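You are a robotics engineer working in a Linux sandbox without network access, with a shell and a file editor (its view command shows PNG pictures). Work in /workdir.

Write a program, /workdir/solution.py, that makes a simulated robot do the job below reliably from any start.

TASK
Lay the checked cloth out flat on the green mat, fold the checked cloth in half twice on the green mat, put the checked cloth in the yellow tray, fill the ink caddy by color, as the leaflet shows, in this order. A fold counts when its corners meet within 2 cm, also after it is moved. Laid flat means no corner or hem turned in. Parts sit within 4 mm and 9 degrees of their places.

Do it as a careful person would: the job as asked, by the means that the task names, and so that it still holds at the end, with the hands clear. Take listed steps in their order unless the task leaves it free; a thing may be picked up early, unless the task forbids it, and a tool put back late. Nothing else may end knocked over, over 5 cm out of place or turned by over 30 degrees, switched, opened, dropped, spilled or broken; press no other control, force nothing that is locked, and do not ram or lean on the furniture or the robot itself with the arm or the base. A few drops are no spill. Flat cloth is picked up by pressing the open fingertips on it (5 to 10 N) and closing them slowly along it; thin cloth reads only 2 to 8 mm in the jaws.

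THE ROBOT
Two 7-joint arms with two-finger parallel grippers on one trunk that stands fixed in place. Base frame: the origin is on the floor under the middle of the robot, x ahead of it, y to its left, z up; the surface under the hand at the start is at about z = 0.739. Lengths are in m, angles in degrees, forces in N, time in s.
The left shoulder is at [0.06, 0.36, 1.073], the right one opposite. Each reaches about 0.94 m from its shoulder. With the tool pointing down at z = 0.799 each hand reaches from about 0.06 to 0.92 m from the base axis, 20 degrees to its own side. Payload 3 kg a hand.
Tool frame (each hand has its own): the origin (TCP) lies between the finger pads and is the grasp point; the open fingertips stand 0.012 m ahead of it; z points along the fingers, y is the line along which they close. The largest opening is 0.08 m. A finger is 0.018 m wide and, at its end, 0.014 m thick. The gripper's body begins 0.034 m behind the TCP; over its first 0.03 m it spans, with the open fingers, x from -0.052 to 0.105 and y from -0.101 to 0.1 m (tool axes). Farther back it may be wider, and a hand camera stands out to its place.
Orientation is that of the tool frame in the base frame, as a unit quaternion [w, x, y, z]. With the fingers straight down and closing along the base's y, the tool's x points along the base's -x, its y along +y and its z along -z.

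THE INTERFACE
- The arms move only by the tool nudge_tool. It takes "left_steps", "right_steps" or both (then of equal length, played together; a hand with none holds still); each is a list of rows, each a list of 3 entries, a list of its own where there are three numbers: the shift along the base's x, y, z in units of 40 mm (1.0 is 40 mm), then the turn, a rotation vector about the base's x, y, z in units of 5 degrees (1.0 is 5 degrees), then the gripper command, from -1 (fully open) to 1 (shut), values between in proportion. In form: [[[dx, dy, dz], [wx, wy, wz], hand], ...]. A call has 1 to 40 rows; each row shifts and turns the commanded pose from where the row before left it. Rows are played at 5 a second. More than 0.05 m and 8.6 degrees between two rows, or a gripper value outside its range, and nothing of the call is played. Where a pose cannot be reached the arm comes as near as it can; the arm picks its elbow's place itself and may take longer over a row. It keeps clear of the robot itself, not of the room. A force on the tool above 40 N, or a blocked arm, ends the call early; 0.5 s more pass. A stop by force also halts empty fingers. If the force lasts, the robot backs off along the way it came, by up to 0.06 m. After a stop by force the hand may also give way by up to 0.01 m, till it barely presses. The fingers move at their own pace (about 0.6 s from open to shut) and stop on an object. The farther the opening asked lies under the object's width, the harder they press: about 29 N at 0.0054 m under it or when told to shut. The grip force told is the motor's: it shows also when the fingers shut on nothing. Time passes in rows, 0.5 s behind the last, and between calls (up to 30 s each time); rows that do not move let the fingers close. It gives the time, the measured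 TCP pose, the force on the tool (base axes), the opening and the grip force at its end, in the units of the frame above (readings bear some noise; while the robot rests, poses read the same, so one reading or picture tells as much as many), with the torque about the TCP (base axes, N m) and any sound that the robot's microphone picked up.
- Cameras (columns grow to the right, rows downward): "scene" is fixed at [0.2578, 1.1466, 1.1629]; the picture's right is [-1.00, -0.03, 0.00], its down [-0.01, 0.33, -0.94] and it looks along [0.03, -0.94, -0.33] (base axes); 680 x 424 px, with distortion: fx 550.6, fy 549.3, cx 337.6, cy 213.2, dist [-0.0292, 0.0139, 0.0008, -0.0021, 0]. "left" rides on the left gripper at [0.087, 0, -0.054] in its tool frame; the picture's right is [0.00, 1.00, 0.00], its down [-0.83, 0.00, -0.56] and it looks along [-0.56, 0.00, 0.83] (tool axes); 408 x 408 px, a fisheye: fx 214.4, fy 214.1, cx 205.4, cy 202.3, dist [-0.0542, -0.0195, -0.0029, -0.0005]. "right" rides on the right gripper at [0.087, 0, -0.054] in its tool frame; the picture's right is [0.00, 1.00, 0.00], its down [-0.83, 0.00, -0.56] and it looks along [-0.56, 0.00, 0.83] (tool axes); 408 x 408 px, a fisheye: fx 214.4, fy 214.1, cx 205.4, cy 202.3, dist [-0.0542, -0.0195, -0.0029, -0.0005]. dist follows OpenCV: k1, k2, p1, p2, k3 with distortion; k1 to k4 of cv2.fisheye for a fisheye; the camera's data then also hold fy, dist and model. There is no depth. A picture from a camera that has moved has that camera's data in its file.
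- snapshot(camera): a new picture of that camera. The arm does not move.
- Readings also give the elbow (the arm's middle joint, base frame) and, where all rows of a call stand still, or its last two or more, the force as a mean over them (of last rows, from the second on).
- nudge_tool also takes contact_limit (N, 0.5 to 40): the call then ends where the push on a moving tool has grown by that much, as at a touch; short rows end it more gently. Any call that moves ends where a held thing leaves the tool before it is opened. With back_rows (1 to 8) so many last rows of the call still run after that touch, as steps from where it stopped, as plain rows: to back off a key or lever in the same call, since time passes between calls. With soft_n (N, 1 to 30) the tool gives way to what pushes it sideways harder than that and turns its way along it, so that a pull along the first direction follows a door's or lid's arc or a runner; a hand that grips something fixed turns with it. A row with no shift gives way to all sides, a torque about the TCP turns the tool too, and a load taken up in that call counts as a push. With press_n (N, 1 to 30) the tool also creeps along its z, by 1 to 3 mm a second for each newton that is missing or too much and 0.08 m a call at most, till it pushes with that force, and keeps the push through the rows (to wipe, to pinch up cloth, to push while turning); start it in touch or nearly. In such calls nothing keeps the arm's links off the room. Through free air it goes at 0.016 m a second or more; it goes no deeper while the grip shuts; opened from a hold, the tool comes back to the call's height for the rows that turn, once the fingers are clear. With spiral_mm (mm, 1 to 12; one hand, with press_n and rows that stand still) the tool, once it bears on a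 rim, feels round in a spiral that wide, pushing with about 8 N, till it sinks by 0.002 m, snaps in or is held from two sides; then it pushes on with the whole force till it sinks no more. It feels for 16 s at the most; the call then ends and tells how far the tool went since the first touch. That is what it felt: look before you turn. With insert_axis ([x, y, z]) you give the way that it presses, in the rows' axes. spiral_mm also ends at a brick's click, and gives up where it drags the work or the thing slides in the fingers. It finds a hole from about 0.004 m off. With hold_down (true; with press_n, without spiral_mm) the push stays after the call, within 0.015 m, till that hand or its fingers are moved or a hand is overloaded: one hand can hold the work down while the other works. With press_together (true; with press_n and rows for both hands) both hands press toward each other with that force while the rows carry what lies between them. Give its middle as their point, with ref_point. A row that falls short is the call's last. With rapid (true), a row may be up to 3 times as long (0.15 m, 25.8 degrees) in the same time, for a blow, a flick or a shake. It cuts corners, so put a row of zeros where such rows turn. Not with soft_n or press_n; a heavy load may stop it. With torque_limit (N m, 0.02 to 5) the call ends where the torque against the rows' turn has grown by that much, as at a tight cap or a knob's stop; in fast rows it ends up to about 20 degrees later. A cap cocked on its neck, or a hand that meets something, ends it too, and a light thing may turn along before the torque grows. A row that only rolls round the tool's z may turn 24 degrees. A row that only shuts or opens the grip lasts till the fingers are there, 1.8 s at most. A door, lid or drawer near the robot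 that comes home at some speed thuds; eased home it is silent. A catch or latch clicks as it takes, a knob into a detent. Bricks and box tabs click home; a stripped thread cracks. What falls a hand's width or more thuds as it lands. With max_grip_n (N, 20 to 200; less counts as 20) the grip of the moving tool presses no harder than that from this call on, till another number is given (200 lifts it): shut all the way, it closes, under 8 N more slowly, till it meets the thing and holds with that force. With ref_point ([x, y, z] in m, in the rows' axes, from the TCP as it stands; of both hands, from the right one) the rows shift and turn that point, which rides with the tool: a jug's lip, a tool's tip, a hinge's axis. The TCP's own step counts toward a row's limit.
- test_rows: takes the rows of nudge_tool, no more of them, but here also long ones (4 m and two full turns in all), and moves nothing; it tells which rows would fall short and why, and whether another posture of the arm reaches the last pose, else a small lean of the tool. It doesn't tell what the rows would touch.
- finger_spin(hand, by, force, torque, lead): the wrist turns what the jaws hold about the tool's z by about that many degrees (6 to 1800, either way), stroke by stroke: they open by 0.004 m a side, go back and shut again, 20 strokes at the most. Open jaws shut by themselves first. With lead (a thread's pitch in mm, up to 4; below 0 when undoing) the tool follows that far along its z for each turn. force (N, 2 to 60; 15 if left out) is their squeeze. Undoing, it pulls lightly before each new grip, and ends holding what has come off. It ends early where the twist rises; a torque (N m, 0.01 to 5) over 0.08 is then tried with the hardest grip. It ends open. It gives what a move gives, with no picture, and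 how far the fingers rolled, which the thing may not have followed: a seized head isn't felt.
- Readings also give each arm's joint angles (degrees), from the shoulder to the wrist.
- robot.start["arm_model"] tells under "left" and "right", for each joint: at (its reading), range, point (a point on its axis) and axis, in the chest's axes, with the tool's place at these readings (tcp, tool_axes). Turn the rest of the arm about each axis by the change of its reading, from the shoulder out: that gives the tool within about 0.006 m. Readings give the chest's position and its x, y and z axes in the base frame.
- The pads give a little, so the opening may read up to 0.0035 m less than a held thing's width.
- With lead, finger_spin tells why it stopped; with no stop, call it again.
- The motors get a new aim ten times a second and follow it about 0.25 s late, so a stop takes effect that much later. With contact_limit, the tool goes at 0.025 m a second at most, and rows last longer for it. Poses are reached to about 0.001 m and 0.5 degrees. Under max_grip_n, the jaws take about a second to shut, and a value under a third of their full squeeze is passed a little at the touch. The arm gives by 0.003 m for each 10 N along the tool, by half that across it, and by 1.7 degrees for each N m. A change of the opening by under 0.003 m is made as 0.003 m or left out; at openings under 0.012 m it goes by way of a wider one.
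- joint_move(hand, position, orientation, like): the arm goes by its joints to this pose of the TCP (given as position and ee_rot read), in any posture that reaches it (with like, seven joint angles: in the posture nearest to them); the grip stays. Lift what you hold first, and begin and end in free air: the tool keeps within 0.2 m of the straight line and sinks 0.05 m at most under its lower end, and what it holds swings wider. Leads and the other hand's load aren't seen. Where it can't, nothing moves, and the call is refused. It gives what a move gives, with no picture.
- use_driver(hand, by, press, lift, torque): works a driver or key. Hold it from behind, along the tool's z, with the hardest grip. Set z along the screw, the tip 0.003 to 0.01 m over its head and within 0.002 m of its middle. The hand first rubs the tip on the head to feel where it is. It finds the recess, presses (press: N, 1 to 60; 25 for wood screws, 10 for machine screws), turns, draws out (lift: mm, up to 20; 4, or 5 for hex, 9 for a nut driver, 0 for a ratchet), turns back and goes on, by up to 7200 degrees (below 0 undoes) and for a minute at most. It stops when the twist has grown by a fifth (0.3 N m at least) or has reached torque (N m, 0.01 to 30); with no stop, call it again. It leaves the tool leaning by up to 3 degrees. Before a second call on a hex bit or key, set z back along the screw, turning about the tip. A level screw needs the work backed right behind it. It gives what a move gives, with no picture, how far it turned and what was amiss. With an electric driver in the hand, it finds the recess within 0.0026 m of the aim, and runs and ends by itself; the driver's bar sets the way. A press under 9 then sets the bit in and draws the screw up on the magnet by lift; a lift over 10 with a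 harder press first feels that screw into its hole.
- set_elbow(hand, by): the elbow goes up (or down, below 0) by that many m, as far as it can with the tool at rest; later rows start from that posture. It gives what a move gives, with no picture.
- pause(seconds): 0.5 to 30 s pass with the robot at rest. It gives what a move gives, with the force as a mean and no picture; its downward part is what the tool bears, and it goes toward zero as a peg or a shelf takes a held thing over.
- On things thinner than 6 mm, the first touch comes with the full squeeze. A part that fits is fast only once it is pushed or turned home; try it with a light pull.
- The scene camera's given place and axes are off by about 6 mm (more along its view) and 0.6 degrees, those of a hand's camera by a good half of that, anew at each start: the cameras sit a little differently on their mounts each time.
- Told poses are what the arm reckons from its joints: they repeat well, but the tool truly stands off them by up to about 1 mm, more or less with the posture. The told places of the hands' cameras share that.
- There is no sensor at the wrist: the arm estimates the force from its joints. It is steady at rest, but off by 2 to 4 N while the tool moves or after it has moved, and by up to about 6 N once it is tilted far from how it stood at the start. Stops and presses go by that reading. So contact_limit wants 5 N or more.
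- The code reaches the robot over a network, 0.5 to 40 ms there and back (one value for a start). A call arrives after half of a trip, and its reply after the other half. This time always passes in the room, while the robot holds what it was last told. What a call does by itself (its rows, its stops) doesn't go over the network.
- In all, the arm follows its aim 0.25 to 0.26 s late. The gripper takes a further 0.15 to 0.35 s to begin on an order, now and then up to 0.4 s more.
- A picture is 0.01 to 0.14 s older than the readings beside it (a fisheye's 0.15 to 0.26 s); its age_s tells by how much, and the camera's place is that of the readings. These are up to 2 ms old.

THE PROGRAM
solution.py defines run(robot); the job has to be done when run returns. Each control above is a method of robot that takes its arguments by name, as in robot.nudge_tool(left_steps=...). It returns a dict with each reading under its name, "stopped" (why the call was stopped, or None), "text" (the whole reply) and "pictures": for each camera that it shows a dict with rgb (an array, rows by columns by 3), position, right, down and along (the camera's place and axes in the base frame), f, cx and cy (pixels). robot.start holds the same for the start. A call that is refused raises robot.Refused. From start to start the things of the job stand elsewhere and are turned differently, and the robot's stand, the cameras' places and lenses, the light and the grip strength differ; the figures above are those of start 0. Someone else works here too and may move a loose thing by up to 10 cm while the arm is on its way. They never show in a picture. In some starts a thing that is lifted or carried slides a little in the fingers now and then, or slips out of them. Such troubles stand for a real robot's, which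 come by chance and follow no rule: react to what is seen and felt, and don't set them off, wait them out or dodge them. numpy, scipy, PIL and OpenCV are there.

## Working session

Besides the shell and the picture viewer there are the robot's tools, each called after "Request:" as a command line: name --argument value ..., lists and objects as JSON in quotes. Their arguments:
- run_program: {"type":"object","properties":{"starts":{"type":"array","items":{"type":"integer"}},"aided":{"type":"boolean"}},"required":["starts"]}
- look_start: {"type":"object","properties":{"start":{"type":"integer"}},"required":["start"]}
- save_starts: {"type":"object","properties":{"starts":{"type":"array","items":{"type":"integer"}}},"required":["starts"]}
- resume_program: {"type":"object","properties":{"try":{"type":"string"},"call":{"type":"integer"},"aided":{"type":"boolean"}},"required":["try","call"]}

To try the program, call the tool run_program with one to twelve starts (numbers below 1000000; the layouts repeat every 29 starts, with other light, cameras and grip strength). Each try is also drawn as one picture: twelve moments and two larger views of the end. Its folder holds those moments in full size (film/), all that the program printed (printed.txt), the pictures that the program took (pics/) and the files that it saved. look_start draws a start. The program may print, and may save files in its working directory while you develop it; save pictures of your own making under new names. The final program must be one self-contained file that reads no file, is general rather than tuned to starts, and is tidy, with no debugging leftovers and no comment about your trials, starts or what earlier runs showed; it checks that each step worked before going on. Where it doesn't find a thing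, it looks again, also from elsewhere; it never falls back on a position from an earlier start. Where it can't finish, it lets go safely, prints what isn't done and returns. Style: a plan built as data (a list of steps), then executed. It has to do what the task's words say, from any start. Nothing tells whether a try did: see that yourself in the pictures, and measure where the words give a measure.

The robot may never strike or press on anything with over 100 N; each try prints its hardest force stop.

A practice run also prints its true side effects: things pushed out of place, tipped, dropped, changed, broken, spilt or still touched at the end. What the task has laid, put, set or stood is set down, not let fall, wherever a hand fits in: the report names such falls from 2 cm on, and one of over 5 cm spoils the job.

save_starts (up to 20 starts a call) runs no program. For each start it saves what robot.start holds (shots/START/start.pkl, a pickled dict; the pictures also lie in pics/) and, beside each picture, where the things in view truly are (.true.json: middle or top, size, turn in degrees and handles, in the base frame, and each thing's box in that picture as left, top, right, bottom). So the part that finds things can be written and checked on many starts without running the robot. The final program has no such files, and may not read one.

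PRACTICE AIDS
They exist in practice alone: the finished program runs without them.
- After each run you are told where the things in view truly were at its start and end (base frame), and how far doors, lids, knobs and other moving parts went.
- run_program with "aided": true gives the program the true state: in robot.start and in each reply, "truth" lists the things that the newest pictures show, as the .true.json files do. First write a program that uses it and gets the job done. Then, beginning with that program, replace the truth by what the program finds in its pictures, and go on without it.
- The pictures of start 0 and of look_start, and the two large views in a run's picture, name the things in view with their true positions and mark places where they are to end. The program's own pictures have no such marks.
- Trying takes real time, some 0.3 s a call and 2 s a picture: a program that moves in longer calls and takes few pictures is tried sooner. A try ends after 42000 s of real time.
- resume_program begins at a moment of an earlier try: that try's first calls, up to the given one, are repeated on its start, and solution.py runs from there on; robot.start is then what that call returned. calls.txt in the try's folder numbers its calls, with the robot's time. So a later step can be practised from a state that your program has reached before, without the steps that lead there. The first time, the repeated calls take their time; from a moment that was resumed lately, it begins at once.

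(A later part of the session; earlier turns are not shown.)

```bash
cd /workdir && cat src/60_cloth.py
```

```text
# ---------------------------------------------------------------- handling the cloth

@dataclass
class Bite:
    """How the fingers take cloth at an edge."""
    width: float
    outside: float
    roll: float
    least: float


PLEAT = Bite(width=0.044, outside=-0.004, roll=0.0, least=0.001)
TWO_LAYERS = Bite(width=0.052, outside=0.005, roll=1.5, least=0.0026)
SPINE = Bite(width=0.066, outside=0.005, roll=2.5, least=0.004)


class Fingers:
    """What the fingers do to cloth: pinch, pat, slide and let go."""
    HOVER = 0.028

    def __init__(self, table):
        self.table, self.arms = table, table.arms

    def at_edge(self, edge, inward, r, bite):
        """The pose for a bite at a point of an edge, rolled so that the outer finger comes down to the mat."""
        pose = on_tips(edge + inward * (bite.width / 2 - bite.outside), self.table.mat_z, r)
        return pose.turned(turn(np.cross(at(inward, 0), UP), bite.roll), pose.tip)

    def hover(self, poses, opening, clearance=0.09):
        self.table.travel({hand: pose.raised(self.HOVER) for hand, pose in poses.items()}, opening, clearance)

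    def land(self, poses):
        for hand in poses:
            self.arms.swing_elbow_out(hand)
        self.arms.move({hand: pose.raised(0.009) for hand, pose in poses.items()}, 0.05)
        for hand, pose in poses.items():
            if not self.arms.touch_down(hand, pose.raised(-0.012)):
                raise Trouble("the fingers met no surface")

    def pinch(self, poses, width, inward=(0.0, 0.0)):
        """Presses the open fingers on the cloth and closes them along it. Given inward, the inner one stays put."""
        self.land(poses)
        for _ in range(4):
            openings = np.linspace(width, 0.0, int(width / 0.0039) + 2).repeat(2)
            tracks = {hand: [(Pose(self.arms.pose(hand).p + at(inward, 0) * (width - opening) / 2, pose.r), opening)
                             for opening in openings] for hand, pose in poses.items()}
            if not self.arms.play(tracks, press_n=PRESS):
                break
            width = max(self.arms.opening(hand) for hand in poses)
        self.arms.move({hand: self.arms.pose(hand).raised(0.01) for hand in poses}, 0.05, opening=0.0)

    def holding(self, hands, least=PLEAT.least):
        return all(self.arms.opening(hand) >= least for hand in hands)

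    def carry(self, paths):
        """Takes the held cloth along a list of poses for each hand."""
        while self.arms.play({hand: [(pose, 0.0) for pose in path] for hand, path in paths.items()}):
            hand, path = next(iter(paths.items()))
            reached = int(np.argmin([self.arms.pose(hand).gap(pose)[0] for pose in path]))
            if not self.holding(paths) or reached == len(path) - 1:
                break
            paths = {hand: path[reached + 1:] for hand, path in paths.items()}
        if not self.holding(paths):
            raise Trouble("the cloth slipped from the fingers")

    def draw(self, goals, speed=0.1):
        self.arms.move(goals, speed, within=0.008)
        if not self.holding(goals):
            raise Trouble("the cloth slipped from the fingers")

    def unpleat(self, hands, ahead):
        """Lets go with the fingers pressed down, so that the front one draws the pleat out ahead."""
        poses = {hand: self.arms.pose(hand) for hand in hands}
        self.land({hand: on_tips(pose.tip, self.table.mat_z, pose.r) for hand, pose in poses.items()})
        self.arms.play({hand: [(self.arms.pose(hand).shifted(at(ahead, 0) * 0.55 * opening), opening)
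                               for opening in np.arange(0.012, 0.06, 0.005)] for hand in hands}, press_n=3)
        self.arms.lift(hands, self.HOVER)

    def let_go(self, hands, ahead):
        """Opens the fingers a little, towards the side that the held fold is to fall on."""
        self.arms.play({hand: [(self.arms.pose(hand).shifted(at(ahead, 0) * (opening / 2 - 0.004)), opening)
                               for opening in (0.012, 0.018, 0.024, 0.03)] for hand in hands})
        self.arms.lift(hands, 0.05)

    def pat(self, spots, yaw, layers, opening=0.02, floor=None):
        """Presses the cloth flat at each of the spots."""
        floor = self.table.mat_z if floor is None else floor
        hand, rs = self.table.stance(spots, [yaw])
        self.table.make_room(hand, min(spots, key=lambda xy: SIDE[hand] * xy[1]))
        poses = [on_tips(xy, floor + layers * CLOTH_THICKNESS - 0.001, r) for xy, r in zip(spots, rs)]
        self.hover({hand: poses[0]}, opening)
        track = []
        for last, pose in zip(poses[:1] + poses, poses):
            shares = np.linspace(0, 1, int(np.ceil(last.gap(pose)[0] / 0.04)) + 1)[1:]
            track += [last.towards(pose, share).raised(self.HOVER) for share in shares]
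            track += [pose.raised(height) for height in (0.024, 0.014, 0.005, 0.0, 0.0, 0.0, 0.016, self.HOVER)]
        self.arms.play({hand: [(pose, opening) for pose in track]})

    def slide(self, ways, opening):
        """Presses the fingertips on the cloth at the first of their poses, and slides it along through the others."""
        starts = {hand: way[0] for hand, way in ways.items()}
        self.hover(starts, opening)
        self.land(starts)
        for leg in range(1, max(map(len, ways.values()))):
            distance, angle = np.max([way[leg - 1].gap(way[leg]) for way in ways.values()], 0)
            shares = np.r_[0, np.linspace(0, 1, int(max(distance / 0.012, angle / 3, 3)) + 1)]
            sunk = {hand: self.arms.pose(hand).p[2] - way[leg - 1].p[2] for hand, way in ways.items()}
            if self.arms.play({hand: [(way[leg - 1].towards(way[leg], share).raised(sunk[hand]), opening) for share in shares]
                               for hand, way in ways.items()}, press_n=5):
                break
        self.arms.lift(ways, self.HOVER)


class Cloth:
    """The steps of the job that concern the cloth."""
    HOME = np.array([0.0, 0.03])

    def __init__(self, table):
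        self.table, self.arms, self.fingers = table, table.arms, Fingers(table)

    def look(self, spots, height=0.22, thickness=0.002, hand=None):
        hand = hand or self.table.nearer_hand(np.mean(spots, 0))
        return Sight(self.table, [self.table.look_at(hand, xy, height, self.table.mat.yaw) for xy in spots], thickness)

    def look_at_mat(self):
        return self.look(self.table.mat.world(self.HOME + [[-0.05, 0.0], [0.06, 0.0]]), 0.27)

    def is_flat(self, sight):
        return sight.rect.size.min() > CLOTH_SIDE - 0.012 and sight.corner_gaps().max() < 0.013

    def lift_over_step(self, sight):
        """Lifts the spread cloth's leading edge from the table over the mat's edge, where sliding fingers would catch."""
        table, mat, fingers = self.table, self.table.mat, self.fingers
        corner, tray = sight.corners()[3], tray_in(table, sight.pictures[0])
        spots = corner + np.array(list(product((-0.038, -0.06, -0.08), (0.012, 0.018, 0.024, 0.03)))) @ sight.rect.axes
        usable = (mat.inset(spots) < -0.014) & (tray.inset(spots) < -0.04 if tray else True)
        spot = spots[usable.argmax()]
        goal = spot - mat.axes[1] * (0.03 - mat.inset(spot))
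        hand, (r, _) = table.stance([spot, goal], [sight.rect.yaw + 90])
        table.make_room(hand, spot)
        fingers.hover({hand: on_tips(spot, table.z, r)}, PLEAT.width)
        fingers.pinch({hand: on_tips(spot, table.z, r)}, PLEAT.width)
        for xy in (spot, goal):
            fingers.draw({hand: on_tips(xy, table.mat_z + 0.018, r)}, 0.03)
        fingers.unpleat([hand], sight.rect.axes[0])

    def draw_onto_mat(self, sight):
        """Slides the spread cloth by its leading corner past the tray and onto the mat, as far as one hand reaches."""
        table, mat = self.table, self.table.mat
        inward = np.array([-0.016, 0.007])
        start = mat.local(sight.corners()[3] + inward @ sight.rect.axes)
        goal = self.HOME + inward + np.array([0.5, -0.5]) * CLOTH_SIDE - [0.06, 0.0]
        bend = np.array([min(start[0], goal[0] - 0.05), min(start[1], goal[1] + 0.03)])
        spots = mat.world([*np.linspace(start, bend, 4), goal])
        for count in range(len(spots), 1, -1):
            hand, rs = table.stance(spots[:count], [mat.yaw + 90])
            if all(r.apply(UP)[2] < -0.98 for r in rs):
                break
        table.make_room(hand, min(spots[:count], key=lambda xy: SIDE[hand] * xy[1]))
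        self.fingers.slide({hand: [on_tips(xy, table.mat_z, r) for xy, r in zip(spots, rs)]}, 0.012)
        return count == len(spots)

    def square_up(self, sight):
        """Draws the spread cloth to its place on the mat by its two far corners."""
        table, mat = self.table, self.table.mat
        starts, goals = {}, {}
        for hand, corner in zip(HANDS, sight.corners()[[0, 3]]):
            inward = np.array([-0.025, -0.03 * SIDE[hand]])
            start = corner + inward @ sight.rect.axes
            goal = mat.world(self.HOME + inward + np.array([1, SIDE[hand]]) * CLOTH_SIDE / 2)
            _, (r, _) = table.stance([goal, start], [mat.yaw - SIDE[hand] * yaw for yaw in (35, 60, 90)], [hand])
            starts[hand], goals[hand] = on_tips(start, table.mat_z, r), on_tips(goal, table.mat_z, r)
        table.travel({hand: pose.shifted([0, 0.05 * SIDE[hand], 0.12]) for hand, pose in starts.items()})
        self.fingers.slide({hand: [starts[hand], goals[hand]] for hand in HANDS}, 0.012)

    def lay_flat(self):
        mat = self.table.mat
        sight = self.look([mat.world([-0.02, 0.34])], 0.3)
        if mat.inset(sight.corners()[3]) < 0.012:
            self.lift_over_step(sight)
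            sight = self.look([mat.world([-0.02, 0.28])], 0.3)
        if not self.draw_onto_mat(sight):
            self.draw_onto_mat(self.look([mat.world([-0.02, 0.15])], 0.3))
        self.square_up(self.look_at_mat())

    def fold(self, sight, piece, grips, bite, hem):
        """Carries the piece's hind edge onto its front edge. Grips give each hand's offset, yaw and lean."""
        table, fingers = self.table, self.fingers
        ahead = piece.axes[0]
        starts, ends, upright = {}, {}, {}
        for hand, (aside, yaw, lean) in grips.items():
            hind, front = sight.extent(piece, aside)
            upright[hand] = table.leaning(hand, piece.world([[hind, aside], [front - hem, aside]]), yaw, lean)
            starts[hand] = fingers.at_edge(piece.world([hind, aside]), ahead, upright[hand], bite)
            ends[hand] = [front - hem, aside]
        fingers.hover(starts, bite.width)
        fingers.pinch(starts, bite.width, ahead)
        if not fingers.holding(grips, bite.least):
            raise Trouble("the fingers did not catch the edge")
        starts = {hand: self.arms.pose(hand) for hand in grips}

        def arcs(frame, shares):
            paths = {}
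            for hand in grips:
                end = on_tips(frame.world(ends[hand]), table.mat_z + 0.01, turn(UP, frame.yaw - piece.yaw) * upright[hand])
                paths[hand] = [starts[hand].towards(end, (1 - np.cos(angle)) / 2).raised(0.09 * np.sin(angle))
                               for angle in np.pi * shares]
            return paths

        fingers.carry(arcs(piece, np.arange(1, 14) / 24))
        lying = sight.outline[piece.local(sight.outline)[:, 0] > 0.06]
        moved = Sight(table, [self.arms.picture(hand) for hand in grips]).follow(piece, lying)
        fingers.carry(arcs(moved, np.arange(14, 25) / 24))
        self.unroll_hem(grips, moved.axes[0], hem)
        return moved

    def unroll_hem(self, hands, ahead, hem):
        """Opens the fingers forwards and strokes the turned-back hem over with the hind one."""
        ahead = at(ahead, 0)
        tracks = {}
        for hand in hands:
            pose = self.arms.pose(hand)
            end = pose.turned(turn(np.cross(ahead, UP), 12), pose.tip).shifted(ahead * (hem + 0.002))
            tracks[hand] = [(pose.shifted(ahead * shift), opening) for shift, opening in ((0, 0.02), (0.004, 0.028))]
            tracks[hand] += [(pose.towards(end, share), 0.036) for share in np.r_[0.12, 0.12, np.linspace(0.12, 1, 9)]]
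        self.arms.play(tracks)
        self.arms.lift(hands, 0.05)

    def fold_once(self):
        """Lifts the cloth by its middle line, so that the halves hang together, and lays it down trailing."""
        table, fingers, mat = self.table, self.fingers, self.table.mat
        piece = self.look_at_mat().rect
        lane = Rect(mat.world(self.HOME + [np.clip(0.565 - mat.centre[0], -0.015, 0.065), 0.0]), MAT_SIZE, mat.yaw)
        aside = {hand: GRIP * SIDE[hand] for hand in HANDS}
        upright = {hand: table.leaning(hand, lane.world([[x, aside[hand]] for x in (-0.1, 0.1)]),
                                       lane.yaw - 90 * SIDE[hand], 10.0) for hand in HANDS}

        def pose(hand, frame, along, height):
            return on_tips(frame.world([along, aside[hand]]), table.mat_z + height,
                           turn(UP, frame.yaw - lane.yaw) * upright[hand])

        table.travel({hand: pose(hand, piece, 0, 0.13).shifted([0, 0.06 * SIDE[hand], 0]) for hand in HANDS}, PLEAT.width)
        grips = {hand: pose(hand, piece, Sight(table, [self.arms.picture(hand)]).halfway(piece, aside[hand]), 0)
                 for hand in HANDS}
        fingers.hover(grips, PLEAT.width)
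        fingers.pinch(grips, PLEAT.width)
        fingers.draw({hand: pose(hand, piece, 0.02, 0.08) for hand in HANDS})
        fingers.draw({hand: pose(hand, lane, 0.11, 0.16) for hand in HANDS})
        fingers.carry({hand: [pose(hand, lane, along, np.interp(along, [-0.08, 0.04, 0.12], [0.008, 0.115, 0.138]))
                              for along in np.linspace(0.1, -0.1, 23)] for hand in HANDS})
        fingers.let_go(HANDS, -lane.axes[0])
        fingers.pat(lane.world([[-0.108, y] for y in np.linspace(0.12, -0.12, 4)]), lane.yaw, 2)

    def fold_again(self, side):
        mat = self.table.mat
        sight = self.look(mat.world(self.HOME + [[0.0, -0.12], [0.0, 0.12]]), 0.22, 0.004)
        piece = sight.rect.seen_along(mat.yaw - 90 * side)
        hand = self.table.nearer_hand(piece.centre)
        self.table.make_room(hand, piece.centre - [0, 0.1 * SIDE[hand]])
        piece = self.fold(sight, piece, {hand: (ASIDE * side, piece.yaw + 90 * side, 0.0)}, TWO_LAYERS, hem=HEM)
        spots = [[0.03, y] for y in (0.055, 0.0, -0.055)] + [[0.105, -0.055], [0.105, 0.0], [0.105, 0.055], [0.12, 0.06]]
        self.fingers.pat(piece.world(np.array(spots) * [1, side]), piece.yaw + 90, 4)
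        return piece.world([0.075, 0])

    def find_tray(self, hand):
        table = self.table
        spot = table.mat.world([0.15, 0.34])
        for height in (0.3, 0.22):
            tray = tray_in(table, table.look_at(hand, spot, height, table.mat.yaw))
            spot = tray.centre
        return tray

    def stow(self, spot, edge_yaw, flip, aside):
        table, fingers, mat = self.table, self.fingers, self.table.mat
        hand = table.nearer_hand(mat.world([0.1, 0.17]))
        tray = self.find_tray(hand).seen_along(mat.yaw + edge_yaw)
        sight = self.look([spot], 0.22, 0.006, hand)
        packet = sight.rect.seen_along(mat.yaw + edge_yaw)
        swing = wrap(tray.yaw - packet.yaw)
        if flip:
            tray = tray.seen_along(tray.yaw + 180)
        across = -aside if flip else aside
        hind, spine = sight.extent(packet, aside)
        floor, end = table.z + TRAY_FLOOR, spine - hind - SPINE.width + SPINE.outside - (0.072 if flip else 0.062)
        yaw = table.stance([packet.centre, tray.centre], [tray.yaw - 90], [hand])[1][0].apply([0, 1, 0])
        r = table.leaning(hand, [packet.centre, *tray.world([[end + 0.02, across], [-0.03, across]])], angle_of(yaw) - 90)
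        pose = fingers.at_edge(packet.world([spine, aside]), -packet.axes[0], turn(UP, -swing) * r, SPINE)
        fingers.hover({hand: pose}, SPINE.width)
        fingers.pinch({hand: pose}, SPINE.width, -packet.axes[0])
        fingers.draw({hand: self.arms.pose(hand).shifted(at(packet.axes[0] * -0.02, 0.07))})
        fingers.draw({hand: self.arms.pose(hand).raised(0.06)})
        for along, height in ((-0.07, 0.14), (-0.06, 0.10), (end - 0.035, 0.06), (end - 0.012, 0.035), (end, 0.012)):
            fingers.draw({hand: on_tips(tray.world([along, across]), floor + height, r)}, 0.08)
            if height == 0.14:
                scene(self.arms, 'hang', quietly=True); self.arms.picture(hand)
        if flip:
            self.unroll_hem([hand], tray.axes[0], 0.04)
        else:
            fingers.let_go([hand], tray.axes[0])
        tray = tray.seen_along(mat.yaw)
        p = self.look([tray.centre], 0.17, 0.008, hand).rect
        fingers.pat(p.world([[-0.05, 0.04], [-0.05, -0.04], [0.0, 0.0], [0.05, 0.04], [0.05, -0.04]]), tray.yaw, 4, floor=floor)
        self.look([tray.centre], 0.17, 0.008, hand)
```

```bash
cd /workdir && cat src/80_caddy.py
```

```text
# ---------------------------------------------------------------- filling the caddy

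def hand_clearance(pose, opening, points, floor):
    """How far the fingers and the gripper's body stay from the points, and the body from the floor."""
    x, y, z = pose.r.inv().apply(points - pose.p).T
    low, high = BODY_CORNERS.min(0), BODY_CORNERS.max(0)
    thickness = np.clip(FINGER_THICKNESS + 0.33 * (FINGERTIP - z), FINGER_THICKNESS, 0.027)
    fingers = np.maximum.reduce([np.abs(x) - 0.0105, np.abs(y) - opening / 2 - thickness, z - FINGERTIP + 0.008])
    body = np.maximum.reduce([low[0] - x, x - high[0], np.abs(y) - high[1], z - high[2]])
    return min(fingers.min(), body.min(), pose.p[2] + pose.r.apply(BODY_CORNERS)[:, 2].min() - floor)


class Caddy:
    """Knows where the caddy and its parts are."""
    EXPECTED = ((0.1, -0.33), (0.02, -0.22), (0.02, -0.45), (0.1, 0.0), (-0.1, -0.33), (0.1, -0.55))
    SEARCH_ROUNDS = (((-0.07, 0.0), (-0.19, 0.075), (-0.19, -0.075)),
                     ((-0.2, -0.2), (-0.05, -0.17), (0.06, -0.08), (0.06, 0.08), (-0.05, 0.17), (-0.2, 0.2)),
                     ((-0.2, 0.33), (-0.03, 0.31), (-0.25, 0.0), (-0.03, -0.31), (-0.2, -0.33)))

    def __init__(self, table):
        self.table, self.arms = table, table.arms
        self.parts = [Part(kind, colour) for kind in KINDS for colour in range(len(COLOURS))]
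        self.seated = []
        self.hand = self.rect = self.palette = None

    @property
    def top(self):
        return self.table.z + CADDY_HEIGHT

    def loose(self):
        return [part for part in self.parts if part not in self.seated]

    def others(self, part=None):
        return [other for other in self.parts if other is not part and other.pose]

    def seat_of(self, part):
        return Pose(at(self.rect.world(part.pocket), self.top - POCKET_DEPTH + part.kind.height / 2), turn(UP, self.rect.yaw))

    def floor_at(self, xy):
        if self.rect.inset(xy) > 0:
            return self.top
        return self.table.mat_z if self.table.mat.inset(xy) > 0 else self.table.z

    def obstacles(self, part):
        """Points on the other parts, on the caddy and on a slope behind it, where the leaflet stands."""
        slope = Grid(Rect(np.array([0.2, 0.2]), np.array([0.2, 0.7]), 0.0), 0.015).xy.reshape(-1, 2)
        return np.concatenate([at(Grid(self.rect, 0.006).xy.reshape(-1, 2), self.top),
                               at(self.rect.world(slope), self.table.z + LEAFLET_SLOPE * (slope[:, 0] - 0.1)),
                               *(other.surface() for other in self.others(part))])

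    def view(self):
        return View(self.arms.picture(self.hand), self.palette)

    def look_at(self, local, height=0.2):
        return View(self.table.look_at(self.hand, self.rect.world(local), height, self.table.mat.yaw), self.palette)

    def follow(self, view):
        """Corrects the caddy's place by a view; tells whether the caddy is still about where it was."""
        rect, share = view.expect(WOOD, self.others()).fit_caddy(self.rect, self.top)
        if share < 0.3:
            return False
        self.rect = rect
        for part in self.seated:
            part.pose = self.seat_of(part)
        return True

    def find(self):
        table = self.table
        spots = ([self.rect.centre] if self.rect else []) + list(table.mat.world(self.EXPECTED))
        for spot in spots:
            hand = self.hand or table.nearer_hand(spot)
            picture = table.look_at(hand, spot, 0.22, table.mat.yaw)
            found = rough_caddy(table, picture)
            if found:
                self.hand, self.rect = hand, found[0]
                self.palette = found[1] if self.palette is None else self.palette
                if self.follow(View(picture, self.palette)):
                    return
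        raise Trouble("the caddy is not to be seen")

    def fit_camera(self):
        """Turns the hand over the caddy, and corrects the camera's mount so that all its views agree."""
        arms, hand = self.arms, self.hand
        pictures, corners = [], []
        for swing, ahead, height in ((-55, 0.0, 0.1), (0, 0.09, 0.15), (0, 0.02, 0.1), (55, 0.0, 0.1), (120, 0.0, 0.11)):
            yaw = self.rect.yaw - swing * SIDE[hand]
            pose = Pose(at(self.rect.centre + ahead * heading(yaw), self.table.z + height), facing(yaw))
            view = View(self.table.look_from(hand, pose), self.palette).expect(WOOD)
            z, rect, share = max(((z, *view.fit_caddy(self.rect, z)) for z in self.top + np.arange(-3, 4) * 0.0015),
                                 key=lambda fit: fit[2])
            if share > 0.3:
                pictures.append(view.picture)
                corners.append(view.picture.pixels(at(rect.world(self.rect.local(self.rect.corners()) * 0.6), z)))

        def misses(v):
            rect = Rect(self.rect.centre + v[:2] / 100, CADDY_SIZE * 0.6, self.rect.yaw + 3 * v[2])
            for picture in pictures:
                picture.remount(v[3:] * MOUNT_SPREAD)
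            return np.r_[np.ravel([picture.pixels(at(rect.corners(), self.top)) for picture in pictures]) - np.ravel(corners), 0.8 * v]

        if len(pictures) >= 4:
            arms.mount[hand] = least_squares(misses, np.zeros(9), loss="soft_l1").x[3:] * MOUNT_SPREAD

    def candidates(self, views, colour):
        """The spots where a part of this colour may be."""
        spots = []
        for xy in np.concatenate([view.blots(colour, self.table.z + 0.025) for view in views]):
            if self.table.mat.local(xy)[0] < 0.22 and all(np.linalg.norm(xy - spot) > 0.015 for spot in spots):
                spots.append(xy)
        return spots

    def identify(self, views, fallen, least_outline):
        """Gives each part whose place is unknown the pose that the views bear out best, if any."""
        for view in views:
            view.expect_bare(self.table, self.rect, self.others())
        offers = []
        for part in (part for part in self.parts if part.pose is None):
            turns = part.kind.standing() + (part.kind.fallen() if fallen else [])
            for xy in self.candidates(views, part.colour):
                near = sorted(views, key=lambda view: np.linalg.norm(view.picture.eye[:2] - xy))[:3]
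                floors = {self.floor_at(xy + shift) for shift in 0.012 * heading(np.arange(0, 360, 90)).T}
                for floor in floors:
                    match = best_match(near, part, turns, xy, floor, 0.025 if fallen else 0.018, COARSE)
                    if match.paint > 0.1 and match.outline > 0.3:
                        offers.append((part, refined(near, part, match, floor, COARSE)))
        for part, match in sorted(offers, key=lambda offer: -offer[1].paint - offer[1].outline):
            taken = any(np.linalg.norm((other.pose.p - match.pose.p)[:2]) < 0.021 for other in self.others())
            if part.pose is None and not taken and match.paint > 0.15 and match.outline > least_outline:
                part.pose = match.pose

    def find_parts(self):
        """Finds all parts that are not in their pockets: where they were last, then farther and farther about the caddy."""
        last_seen = []
        for part in self.loose():
            if part.pose and all(np.linalg.norm(self.rect.local(part.pose.p) - spot) > 0.07 for spot in last_seen):
                last_seen += list(self.rect.local(part.pose.p) + [[0.02, 0.045], [0.02, -0.045]])
            part.pose = None
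        views = []
        for spots in filter(len, (last_seen, *self.SEARCH_ROUNDS)):
            views += [self.look_at(local) for local in spots]
            for fallen, least_outline in ((False, 0.48), (True, 0.55)):
                self.identify(views, fallen, least_outline)
                if all(part.pose for part in self.parts):
                    return
        self.identify(views, fallen=True, least_outline=0.38)

    def confirm_loose(self, part):
        """Corrects the part's place by a close look; tells whether it is still there."""
        views = [self.view().expect_bare(self.table, self.rect, self.others(part))]
        floor = part.pose.p[2] - part.kind.rest_height(part.pose.r)
        match = best_match(views, part, [part.pose.r], part.pose.p[:2], floor, 0.005, COARSE)
        match = refined(views, part, match, floor, FINE)
        if match.score < 0.42:
            return False
        part.pose = match.pose
        return True

    def confirm_seated(self, part, views):
        seat = self.seat_of(part)
        for view in views:
            view.expect_bare(self.table, self.rect, self.others(part))
        match = best_match(views, part, [seat.r], seat.p[:2], self.top - POCKET_DEPTH, 0.0045, FINE)
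        return match.outline + 0.15 * match.paint > (0.55 if part.kind.square else 0.3)

    def note_seated(self, part):
        """Counts the part as seated; tells whether a look from where the hand is bears that out."""
        self.seated.append(part)
        part.pose = self.seat_of(part)
        view = self.view()
        return self.follow(view) and self.confirm_seated(part, [view])

    def inspect(self):
        """Finds the caddy anew, and goes on counting as seated only the parts that are seen in their pockets."""
        self.find()
        if self.seated:
            views = [self.look_at((-0.07, aside), 0.18) for aside in (0.035, -0.035)]
            self.seated = [part for part in self.seated if self.confirm_seated(part, views)]

    def take_stock(self):
        self.inspect()
        if self.loose():
            self.find_parts()


@dataclass
class Transfer:
    """A way to move a part: the pose to take it in, and the hand's orientation as it is put down."""
    part: Part
    pick: Pose
    r: Rotation
    strain: float
    spot: np.ndarray = None


class Filler:
    """The step of the job that puts the parts into the caddy."""
    LEANS = (0, 7, -7, 14, -14, 21, -22, -30, -40, -50)
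    HOVER = 0.1
    SLACK = 0.014

    def __init__(self, table):
        self.table, self.arms, self.caddy = table, table.arms, Caddy(table)

    @property
    def hand(self):
        return self.caddy.hand

    def over(self, pose):
        return pose.raised(max(self.table.z + self.HOVER - pose.p[2], 0.055))

    def grip_width(self, part):
        return part.kind.width if part.kind.square else part.kind.width_at(part.kind.grip)

    def strain(self, pose, opening, obstacles):
        """How awkward a pose is for the hand; infinite where it cannot be had."""
        clearance = hand_clearance(pose, opening, obstacles, self.table.z)
        if clearance < 0.0015 or self.arms.reserve(self.hand, pose, self.over(pose)) < 0.008:
            return np.inf
        return (max(1 - clearance / 0.012, 0) * 2 + np.hypot(*pose.r.apply(UP)[:2]) * 3
                + (wrap(pose.yaw - self.caddy.rect.yaw) / 150) ** 2)

    def picks(self, part):
        """The poses that the part can be taken in, each with its strain."""
        kind, obstacles = part.kind, self.caddy.obstacles(part)
        floor = part.pose.p[2] - kind.rest_height(part.pose.r)
        if kind.square:
            yaws = [angle_of(axis) + flip for axis in part.pose.r.as_matrix().T[:2] if abs(axis[2]) < 0.2 for flip in (90, 270)]
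        else:
            yaws = self.caddy.rect.yaw + np.arange(0, 360, 15) if part.upright else angle_of(part.axis) + np.array([0, 180])
        poses = []
        for r in (facing(yaw, lean) for yaw, lean in product(yaws, self.LEANS)):
            if kind.square and part.upright:
                poses.append(on_tips(part.pose.p, part.pose.p[2] + kind.grip - FINGERTIP, r))
            else:
                spot = part.pose.p + part.axis * (0.0 if kind.square else kind.grip)
                poses.append(Pose(at(spot, max(spot[2], on_tips(spot, floor + 0.002, r).p[2])), r))
        for higher in (0.0, 0.004, 0.008):
            options = [(pose.raised(higher), self.strain(pose.raised(higher), self.grip_width(part) + self.SLACK, obstacles))
                       for pose in poses]
            if any(strain < np.inf for _, strain in options) or kind.square:
                break
        return [(pose, strain) for pose, strain in options if strain < np.inf]

    def holding_pose(self, part, pick, r, xy, floor):
        """The hand's pose, turned to r, when the part taken at pick rests on the floor at xy."""
        swing = r * pick.r.inv()
        return Pose(at(xy, floor + part.kind.rest_height(swing * part.pose.r)) + swing.apply(pick.p - part.pose.p), r)

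    def into_pocket(self, part):
        """The easiest transfer of the part straight into its pocket, or None."""
        caddy, obstacles, options = self.caddy, self.caddy.obstacles(part), []
        for pick, strain in self.picks(part) if part.upright else ():
            for swing in (0, 90, -90, 180) if part.kind.square else (0, 20, -20, 45, -45):
                r = turn(UP, caddy.rect.yaw + swing - pick.yaw) * pick.r
                place = self.holding_pose(part, pick, r, caddy.rect.world(part.pocket), caddy.top - POCKET_DEPTH)
                options.append(Transfer(part, pick, r, strain + self.strain(place, self.grip_width(part) + 0.006, obstacles)))
        return min((option for option in options if option.strain < np.inf), key=lambda option: option.strain, default=None)

    def free_spot(self, part):
        """A spot of the mat with room about it, near the part and at an easy distance for the arm."""
        mat = self.table.mat
        spots = Grid(Rect(mat.centre, mat.size - [0.17, 0.1], mat.yaw), 0.02).xy.reshape(-1, 2)
        room = np.minimum(cKDTree(self.caddy.obstacles(part)[:, :2]).query(spots)[0], 0.14)
        return spots[np.argmin(np.abs(np.linalg.norm(spots - self.arms.shoulder[self.hand][:2], axis=1) - 0.52)
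                               + 0.3 * np.linalg.norm(spots - part.pose.p[:2], axis=1) - 3 * room)]

    def onto_mat(self, part):
        """The easiest transfer of the part to the mat, or None. A fallen part is raised there, or laid ready for that."""
        obstacles, spot, options = self.caddy.obstacles(part), self.free_spot(part), []
        bearing = self.arms.bearing(self.hand, spot)
        picks = sorted(self.picks(part), key=lambda option: option[1])
        for pick, strain in picks[:1] if part.upright else picks:
            for swing, lean in product((0, 60, -60, 120, 180), [None] if part.upright else range(-56, 31, 4)):
                yaw = bearing - swing * SIDE[self.hand]
                r = turn(UP, yaw - pick.yaw) * pick.r if lean is None else facing(yaw, lean)
                axis = (r * pick.r.inv()).apply(part.axis)
                tilt = np.degrees(np.arccos(np.clip(axis[2], -1, 1)))
                amiss = tilt if tilt < max(part.tilt - 65, 20) else 200 + abs(tilt - 90) + 60 * axis[:2] @ heading(bearing)
                place = self.holding_pose(part, pick, r, spot, self.table.mat_z)
                options.append(Transfer(part, pick, r, strain + amiss / 2 + self.strain(place, 0.05, obstacles), spot))
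        return min((option for option in options if option.strain < np.inf), key=lambda option: option.strain, default=None)

    def next_transfer(self):
        """The next move: fallen parts are stood up, then the kinds go in in the leaflet's order, past what is in the way."""
        loose = self.caddy.loose()
        known = [part for part in loose if part.pose]
        due = [part for part in known if part.kind is loose[0].kind]
        if not due:
            raise Trouble(f"the {loose[0].name} is not to be seen")
        distance = {part: np.linalg.norm(part.pose.p - due[0].pose.p) for part in known}
        in_the_way = sorted((part for part in known if 0 < distance[part] < 0.13), key=distance.get)
        for way, parts in ((self.onto_mat, [part for part in known if not part.upright]), (self.into_pocket, due),
                           (self.onto_mat, due), *((self.onto_mat, [part]) for part in in_the_way)):
            options = [option for option in map(way, parts) if option]
            if options:
                return min(options, key=lambda option: option.strain)
        raise Trouble(f"the fingers find no way to the {due[0].name}")

    def check_hold(self, part):
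        if abs(self.arms.opening(self.hand) - self.grip_width(part)) > 0.0065:
            raise Trouble(f"the {part.name} is not in the fingers")

    def take(self, transfer):
        """Takes the part after a close look, and makes the transfer's pick the pose that it was taken in."""
        arms, hand, part = self.arms, self.hand, transfer.part
        self.table.make_room(hand, part.pose.p)
        self.table.travel({hand: self.over(transfer.pick)}, self.grip_width(part) + self.SLACK, self.HOVER)
        seen = part.pose
        if not self.caddy.confirm_loose(part):
            raise Trouble(f"the {part.name} is no longer where it was")
        swing = turn(UP, (part.pose.r * seen.r.inv()).as_rotvec(degrees=True)[2])
        pick = transfer.pick.turned(swing, seen.p).shifted(at(part.pose.p - seen.p, 0))
        arms.move({hand: self.over(pick).raised(-0.01)}, 0.05, within=0.0015)
        if arms.touch_down(hand, pick, 7.0, 0.025):
            raise Trouble(f"the fingers met something beside the {part.name}")
        arms.set_opening([hand], 0.0)
        transfer.pick = arms.pose(hand)
        closing = transfer.pick.r.apply([0, 1, 0])
        part.pose = part.pose.shifted(closing * (closing @ (transfer.pick.p - part.pose.p)))
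        self.check_hold(part)

    def carry(self, transfer, goal):
        """Takes the held part to the hand's goal, just high enough over what stands on the way."""
        arms, hand, part = self.arms, self.hand, transfer.part
        start, obstacles = arms.pose(hand), self.caddy.obstacles(part)
        beside = cKDTree(np.linspace(start.p[:2], goal.p[:2], 40)).query(obstacles[:, :2])[0]
        hanging = transfer.pick.p[2] - part.pose.p[2] + (part.kind.height / 2 if part.upright else part.kind.radius)
        z = max(obstacles[beside < 0.032, 2].max(initial=self.table.mat_z) + hanging + 0.015,
                obstacles[beside < 0.05, 2].max(initial=self.table.mat_z) + FINGERTIP + 0.012, start.p[2], goal.p[2])
        self.table.make_room(hand, goal.p)
        self.table.travel({hand: goal}, clearance=z - self.table.z, speed=0.15)
        self.check_hold(part)

    def let_go(self, wider):
        arms, hand = self.arms, self.hand
        arms.set_opening([hand], arms.opening(hand) + wider)
        arms.move({hand: self.over(arms.pose(hand))}, 0.1)

    def set_down(self, transfer):
        """Sets the held part on the mat, where it settles on its foot if it is upright enough."""
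        spot = self.free_spot(transfer.part) if transfer.spot is None else transfer.spot
        place = self.holding_pose(transfer.part, transfer.pick, transfer.r, spot, self.table.mat_z)
        self.carry(transfer, place.raised(0.025))
        self.arms.touch_down(self.hand, place.raised(-0.003), 5.0)
        transfer.part.pose = transfer.part.pose.shifted(at(spot - transfer.part.pose.p[:2], 0))
        self.let_go(0.02)

    def insert(self, transfer):
        """Lowers the held part into its pocket, feeling for it if need be; tells whether it went in."""
        arms, hand, caddy, part = self.arms, self.hand, self.caddy, transfer.part
        yaw = caddy.rect.yaw

        def place():
            r = turn(UP, caddy.rect.yaw - yaw) * transfer.r
            return self.holding_pose(part, transfer.pick, r, caddy.rect.world(part.pocket), caddy.top - POCKET_DEPTH)

        def sunk():
            return arms.pose(hand).p[2] < place().p[2] + 0.0025

        self.carry(transfer, place().raised(POCKET_DEPTH + 0.035))
        if not caddy.follow(caddy.view()):
            caddy.find()
            self.carry(transfer, place().raised(POCKET_DEPTH + 0.035))
        arms.move({hand: place().raised(POCKET_DEPTH + 0.015)}, 0.05, within=0.001)
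        arms.touch_down(hand, place().raised(-0.001), 6.0)
        if not sunk():
            arms.play({hand: [(arms.pose(hand), 0.0)] * 3}, press_n=8, spiral_mm=6, insert_axis=[0, 0, -1])
        self.check_hold(part)
        return sunk()

    def move(self, transfer):
        """Does a transfer; tells whether the part went into its pocket."""
        self.take(transfer)
        if transfer.spot is not None or not self.insert(transfer):
            self.set_down(transfer)
            return False
        self.let_go(0.007)
        return True

    def fill(self):
        caddy = self.caddy
        if caddy.rect is None:
            caddy.find()
            caddy.fit_camera()
        caddy.take_stock()
        for _ in range(2 * len(caddy.parts)):
            if not caddy.loose():
                return
            transfer = self.next_transfer()
            if not (self.move(transfer) and caddy.note_seated(transfer.part)):
                caddy.take_stock()

    def is_filled(self):
        self.caddy.inspect()
        return not self.caddy.loose()
```

```bash
cd /workdir && cat exp/dev.py exp/e23.py exp/e31.py tools/build.sh tools/lg.sh tools/ed.py; diff src_bak_0904/60_cloth.py src/60_cloth.py
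```

```text
# ---- development hooks
import pickle, os, time, sys, traceback
_T0 = time.time(); _N = [0]; TRUTH = {}
np.set_printoptions(precision=4, suppress=True, linewidth=200)
def log(*a):
    with open('log.txt', 'a') as f: print(*a, file=f)
_picture = Arms.picture
def _pic(self, hand):
    o = self.robot.snapshot(camera=hand)
    for t in o.get('truth') or []: TRUTH.setdefault(t['name'], {}).update(t)
    p = Picture(o["pictures"][hand], self.pose(hand), self.opening(hand), self.mount[hand])
    names = [f.name for f in traceback.extract_stack()[:-1] if f.filename == __file__ or 'solution' in f.filename]
    names = [n for n in names if n not in ('run', 'look_at', 'look_from', '<listcomp>', '<lambda>', '_w')]
    _N[0] += 1; p.number = _N[0]
    pickle.dump(dict(o, tool=(p.tool.p, p.tool.r.as_quat()), opening=p.opening, mount=self.mount[hand], clock=self.state['clock'], table=getattr(self, 'tab', None) and self.tab.mat and (self.tab.mat.centre, self.tab.mat.size, self.tab.mat.yaw, self.tab.mat_z)),
                open('snap%03d_%s_%s.pkl' % (_N[0], hand[0], '.'.join(names[-2:])), 'wb'))
    return p
Arms.picture = _pic
_play = Arms.play
def _pl(self, tracks, **k):
    s = _play(self, tracks, **k)
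    extra = [l for l in self.state['text'].split('\n') if not l.startswith(('stops so far', 'left_', 'right_', 'chest', 'clock', 'left joints', 'right joints'))]
    with open('moves.txt', 'a') as f:
        print('%.1f' % self.state['clock'], '%.0f' % (time.time() - _T0), '.'.join(x.name for x in traceback.extract_stack()[-5:-1]), k, *[(h, len(t), t[-1][0].p, self.pose(h).p, '%.1f' % self.pose(h).gap(t[-1][0])[1], self.opening(h), self.state[h + '_gripper_force'], self.state[h + '_contact_force'], self.state[h + '_joint angles']) for h, t in tracks.items()], extra, file=f)
    if extra and 'as much as was asked' not in extra[0] and not ('press_n' in k and 'left the tool' in extra[0]): log('   !! %.1f' % self.state['clock'], '.'.join(x.name for x in traceback.extract_stack()[-4:-1]), ' | '.join(extra)[:110])
    return s
Arms.play = _pl
_tinit = Table.__init__
def _ti(self, arms): _tinit(self, arms); arms.tab = self
Table.__init__ = _ti
_survey = Table.survey
def _sv(self):
    key = '/workdir/exp/cal_%s.pkl' % os.getcwd().split('start')[-1]
    if self.arms.robot.start.get('clock', 1) > 0:
        c, s, y, self.mat_z, self.arms.mount = pickle.load(open(key, 'rb')); self.mat = Rect(c, s, y)
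        self.arms.asked_opening = {h: self.arms.opening(h) if self.arms.state[h + '_gripper_force'] < 2 else 0 for h in HANDS}
        return
    _survey(self)
    pickle.dump((self.mat.centre, self.mat.size, self.mat.yaw, self.mat_z, self.arms.mount), open(key, 'wb'))
    log('survey', self.mat, '%.4f' % self.mat_z, self.arms.mount, TRUTH.get('green mat'))
Table.survey = _sv
def true_cloth():
    return np.array(TRUTH['checked cloth']['own_corners']) if 'checked cloth' in TRUTH else None
def mm(v): return str((np.asarray(v) * 1000).round().astype(int).tolist()).replace(' ', '')
def variant():
    k = int(open('/workdir/exp/k').read()); open('/workdir/exp/k', 'w').write(str(k + 1)); return k
def scene(a, tag='', focus=None, zoom=70, quietly=False):
    o = a.robot.snapshot(camera='scene')
    for t in o.get('truth') or []: TRUTH.setdefault(t['name'], {}).update(t)
    _N[0] += 1
    c = TRUTH.get('checked cloth')
    if focus is None and c: focus = np.array(c['centre']) + [0, 0, 0.02]
    pickle.dump(dict(o, focus=focus, zoom=zoom), open('snap%03d_s_%s.pkl' % (_N[0], tag), 'wb'))
    if c and tag and not quietly: log('  #%d %s' % (_N[0], tag), (true_cloth() * 1000).round().astype(int).tolist(), 'top', c['top_z'], 'open', c['lies_open'])
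    return true_cloth()
def quiet(f):
    def _w(robot):
        try: f(robot)
        except Exception as e:
            open('crash.txt', 'w').write(traceback.format_exc()); print('CRASH', repr(e), [(x.name, x.lineno) for x in traceback.extract_tb(e.__traceback__)[-4:]])
    return _w
def fold_report():
    c = true_cloth() * 1000
    m, t = TRUTH['green mat'], TRUTH.get('yellow tray')
    ref = t if t and np.linalg.norm(c.mean(0)[:2] / 1000 - (t.get('centre') or t['top'])[:2]) < 0.14 else m
    c = np.c_[Rect(np.zeros(2), 0, wrap(ref['yaw'], 90)).local(c), c[:, 2]]
    D = np.linalg.norm(c[:, None] - c, axis=-1); P = np.linalg.norm((c[:, None] - c)[..., :2], axis=-1)
    if D.max() < 90: return 'ALL4 %.0f ' % D.max() + mm((c[[2, 3, 0]] - c[1]) / 1000)
    for pairs in (((0, 1), (3, 2)), ((0, 3), (1, 2))):
        if max(D[p] for p in pairs) < 90: return 'HALF ' + mm([(c[i] - c[j]) / 1000 for i, j in pairs])
    return 'sides ' + str([int(D[i, i - 1]) for i in range(4)])
def watch(cls, name, pic=True):
    f = getattr(cls, name)
    def _w(self, *a, **k):
        try: return f(self, *a, **k)
        finally:
            ar = self.arms
            aided = 'truth' in ar.robot.start
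            if aided: scene(ar, name, quietly=True)
            log('%.0f' % ar.state['clock'], 'c%d' % _CALLS[0], '#%d' % _N[0], name, *[round(ar.opening(h) * 1000, 1) for h in HANDS if 0 < ar.opening(h) < 0.012], *([fold_report(), 'top %.0f' % (1000 * (TRUTH['checked cloth']['top_z'] - ar.tab.mat_z)), TRUTH['checked cloth']['lies_open']] if aided else []))
    setattr(cls, name, _w)
_CALLS = [0]
_ainit = Arms.__init__
class _Counted:
    def __init__(s, r): s._r = r
    def __getattr__(s, n):
        v = getattr(s._r, n)
        if n in ('start', 'Refused'): return v
        _CALLS[0] += 1; return v
def _ai(self, robot): _ainit(self, _Counted(robot))
Arms.__init__ = _ai
_sinit = Sight.__init__
def _si(self, table, pictures, *a, **k):
    _sinit(self, table, pictures, *a, **k); r = self.rect
    log('   sight', [p.number for p in pictures], 'at', mm(table.mat.local(r.centre)), 'size', mm(r.size), 'yaw %.1f' % (r.yaw - table.mat.yaw), 'area %.2f' % (self.area / CLOTH_SIDE ** 2), 'gaps', mm(self.corner_gaps()))
Sight.__init__ = _si
_follow = Sight.follow
def _fo(self, frame, outline):
    m = _follow(self, frame, outline); log('   follow', mm(frame.local(m.world([0.15, 0])) - [0.15, 0]), '%.1f' % (m.yaw - frame.yaw)); return m
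Sight.follow = _fo
for _n in ('pinch', 'unpleat', 'pat', 'slide', 'let_go'): watch(Fingers, _n)
for _n in ('unroll_hem',): watch(Cloth, _n)
START = int(os.getcwd().split('start')[-1])
def closeup(t, xy, yaw, hand=None, h=0.022):
    a = t.arms; r = facing(yaw, 22)
    pose = on_tips(np.asarray(xy)[:2] + 0.005 * heading(yaw), t.mat_z + h, r)
    hand = hand or max(HANDS, key=lambda k: min(a.reserve(k, pose), 0.05) + 0.001 * SIDE[k])
    if a.reserve(hand, pose) < 0.01: return
    t.make_room(hand, xy); t.travel({hand: pose}, FULL_OPENING); a.picture(hand)
ASIDE=0.01;HEM=0.056;GRIP=0.086;PRESS=8
V={0:'A',1:'A',2:'A',5:'B',8:'B',9:'C',10:'C',11:'C',12:'D',14:'D',16:'E',18:'E'}[START]
side,edge,flip,aside={'A':(-1,-90,0,0.012),'B':(-1,-90,1,0.012),'C':(1,90,1,-0.012),'D':(1,180,0,0.0),'E':(-1,180,0,0.0)}[V]
def run(robot):
    a=Arms(robot);t=Table(a);t.survey();c=Cloth(t);log('pat V',V)
    c.lay_flat();c.fold_once()
    c.stow(c.fold_again(side),edge,flip,aside)
def run(robot):
    a=Arms(robot);t=Table(a);t.survey();f=Filler(t)
    for k in range(2):
        try:
            f.fill()
            if f.is_filled(): log('FILLED %.0f'%a.state['clock']);break
        except Trouble as e:
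            log('TROUBLE',e)
            if a.asked_opening[f.hand]==0: f.let_go(0.02)
#!/bin/bash
# build.sh [extra files appended]
cd /workdir; cat src/*.py "$@" > solution.py; cat src/*.py > tools/sol.py
if [ $# -gt 0 ]; then echo 'run = quiet(run)' >> solution.py; fi
python3 -m py_compile solution.py
#!/bin/bash
cd /workdir; for d in runs/$1*; do echo == $d; grep -v ^survey $d/log.txt | grep -E "${2:-.}" | cut -c1-170; done
def sub(f,a,b):
    f='/workdir/src/'+[x for x in __import__('os').listdir('/workdir/src') if x.startswith(f)][0] if len(f)==2 else f
    s=open(f).read(); assert s.count(a)==1,(f,a,s.count(a)); open(f,'w').write(s.replace(a,b))
def fn(f,name,new):
    """replace a def (method or function) by new text"""
    import re
    f='/workdir/src/'+[x for x in __import__('os').listdir('/workdir/src') if x.startswith(f)][0] if len(f)==2 else f
    s=open(f).read(); ms=list(re.finditer(r'^( *)def %s\(.*\n(?:(?:\1 +.*)?\n)*'%name,s,re.M)); assert len(ms)==1,(name,len(ms)); m=ms[0]
    tail=m.group(0)[len(m.group(0).rstrip('\n')):]
    open(f,'w').write(s[:m.start()]+(new.strip('\n')+tail if new.strip() else '')+s[m.end():])
47c47
<             if not self.arms.play(tracks, press_n=8):
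---
>             if not self.arms.play(tracks, press_n=PRESS):
131,143d130
<     def hold_laundry(self, sight):
<         """Holds down the laundry that the cloth's hind edge lies on, if there is any; tells whether there is."""
<         table, grid = self.table, sight.grid
<         beside = grid.grown(sight.laundry, -0.008) & grid.grown(sight.mask, 0.05) & ~grid.grown(sight.mask, 0.02)
<         if grid.area(sight.laundry & grid.grown(sight.mask, 0.008)) < 0.0002 or not beside.any():
<             return False
<         spot = grid.xy[beside].mean(0)
<         spot += (sight.pictures[0].eye[:2] - spot) * LAUNDRY_HEIGHT / (sight.pictures[0].eye[2] - table.z)
<         _, (r,) = table.stance([spot], [table.mat.yaw - 90], ["left"])
<         table.travel({"left": on_tips(spot, table.z + LAUNDRY_HEIGHT + 0.03, r)}, 0.04)
<         self.arms.touch_down("left", on_tips(spot, table.z + 0.012, r), 8.0)
<         return True
< 
152,155c139,140
<         held = self.hold_laundry(sight)
<         hand, (r, _) = table.stance([spot, goal], [sight.rect.yaw + 90], ["right"] if held else HANDS)
<         if not held:
<             table.make_room(hand, spot)
---
>         hand, (r, _) = table.stance([spot, goal], [sight.rect.yaw + 90])
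>         table.make_room(hand, spot)
161,162d145
<         if held:
<             self.arms.lift(["left"], 0.1)
251c234
<         aside = {hand: 0.086 * SIDE[hand] for hand in HANDS}
---
>         aside = {hand: GRIP * SIDE[hand] for hand in HANDS}
271c254
<     def fold_again(self):
---
>     def fold_again(self, side):
274c257
<         piece = sight.rect.seen_along(mat.yaw - 90)
---
>         piece = sight.rect.seen_along(mat.yaw - 90 * side)
276,277c259,260
<         self.table.make_room(hand, piece.world([0.1 * SIDE[hand], 0]))
<         piece = self.fold(sight, piece, {hand: (ASIDE, piece.yaw + 90, 0.0)}, TWO_LAYERS, hem=HEM)
---
>         self.table.make_room(hand, piece.centre - [0, 0.1 * SIDE[hand]])
>         piece = self.fold(sight, piece, {hand: (ASIDE * side, piece.yaw + 90 * side, 0.0)}, TWO_LAYERS, hem=HEM)
279c262,263
<         self.fingers.pat(piece.world(spots), piece.yaw + 90, 4)
---
>         self.fingers.pat(piece.world(np.array(spots) * [1, side]), piece.yaw + 90, 4)
>         return piece.world([0.075, 0])
289c273
<     def stow(self):
---
>     def stow(self, spot, edge_yaw, flip, aside):
292,295c276,282
<         tray = self.find_tray(hand).seen_along(mat.yaw + 90)
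<         sight = self.look([mat.world(self.HOME + [-0.02, -0.03])], 0.22, 0.006, hand)
<         packet = sight.rect.seen_along(mat.yaw + 90)
<         aside = -0.015
---
>         tray = self.find_tray(hand).seen_along(mat.yaw + edge_yaw)
>         sight = self.look([spot], 0.22, 0.006, hand)
>         packet = sight.rect.seen_along(mat.yaw + edge_yaw)
>         swing = wrap(tray.yaw - packet.yaw)
>         if flip:
>             tray = tray.seen_along(tray.yaw + 180)
>         across = -aside if flip else aside
297,299c284,287
<         floor, end = table.z + TRAY_FLOOR, spine - hind - SPINE.width + SPINE.outside - 0.062
<         r = table.leaning(hand, [packet.centre, tray.world([end + 0.02, aside])], tray.yaw - 90)
<         pose = fingers.at_edge(packet.world([spine, aside]), -packet.axes[0], turn(UP, packet.yaw - tray.yaw) * r, SPINE)
---
>         floor, end = table.z + TRAY_FLOOR, spine - hind - SPINE.width + SPINE.outside - (0.072 if flip else 0.062)
>         yaw = table.stance([packet.centre, tray.centre], [tray.yaw - 90], [hand])[1][0].apply([0, 1, 0])
>         r = table.leaning(hand, [packet.centre, *tray.world([[end + 0.02, across], [-0.03, across]])], angle_of(yaw) - 90)
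>         pose = fingers.at_edge(packet.world([spine, aside]), -packet.axes[0], turn(UP, -swing) * r, SPINE)
303,306c291,302
<         for along, height in ((-0.15, 0.11), (-0.05, 0.11), (end - 0.035, 0.06), (end - 0.012, 0.035), (end, 0.012)):
<             fingers.draw({hand: on_tips(tray.world([along, aside]), floor + height, r)}, 0.08)
<         fingers.let_go([hand], tray.axes[0])
<         fingers.pat(tray.world([[0.03, aside], [0.045, 0.05], [0.045, -0.05], [-0.045, -0.055]]), tray.yaw - 90, 4, floor=floor)
---
>         fingers.draw({hand: self.arms.pose(hand).raised(0.06)})
>         for along, height in ((-0.07, 0.14), (-0.06, 0.10), (end - 0.035, 0.06), (end - 0.012, 0.035), (end, 0.012)):
>             fingers.draw({hand: on_tips(tray.world([along, across]), floor + height, r)}, 0.08)
>             if height == 0.14:
>                 scene(self.arms, 'hang', quietly=True); self.arms.picture(hand)
>         if flip:
>             self.unroll_hem([hand], tray.axes[0], 0.04)
>         else:
>             fingers.let_go([hand], tray.axes[0])
>         tray = tray.seen_along(mat.yaw)
>         p = self.look([tray.centre], 0.17, 0.008, hand).rect
>         fingers.pat(p.world([[-0.05, 0.04], [-0.05, -0.04], [0.0, 0.0], [0.05, 0.04], [0.05, -0.04]]), tray.yaw, 4, floor=floor)
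```

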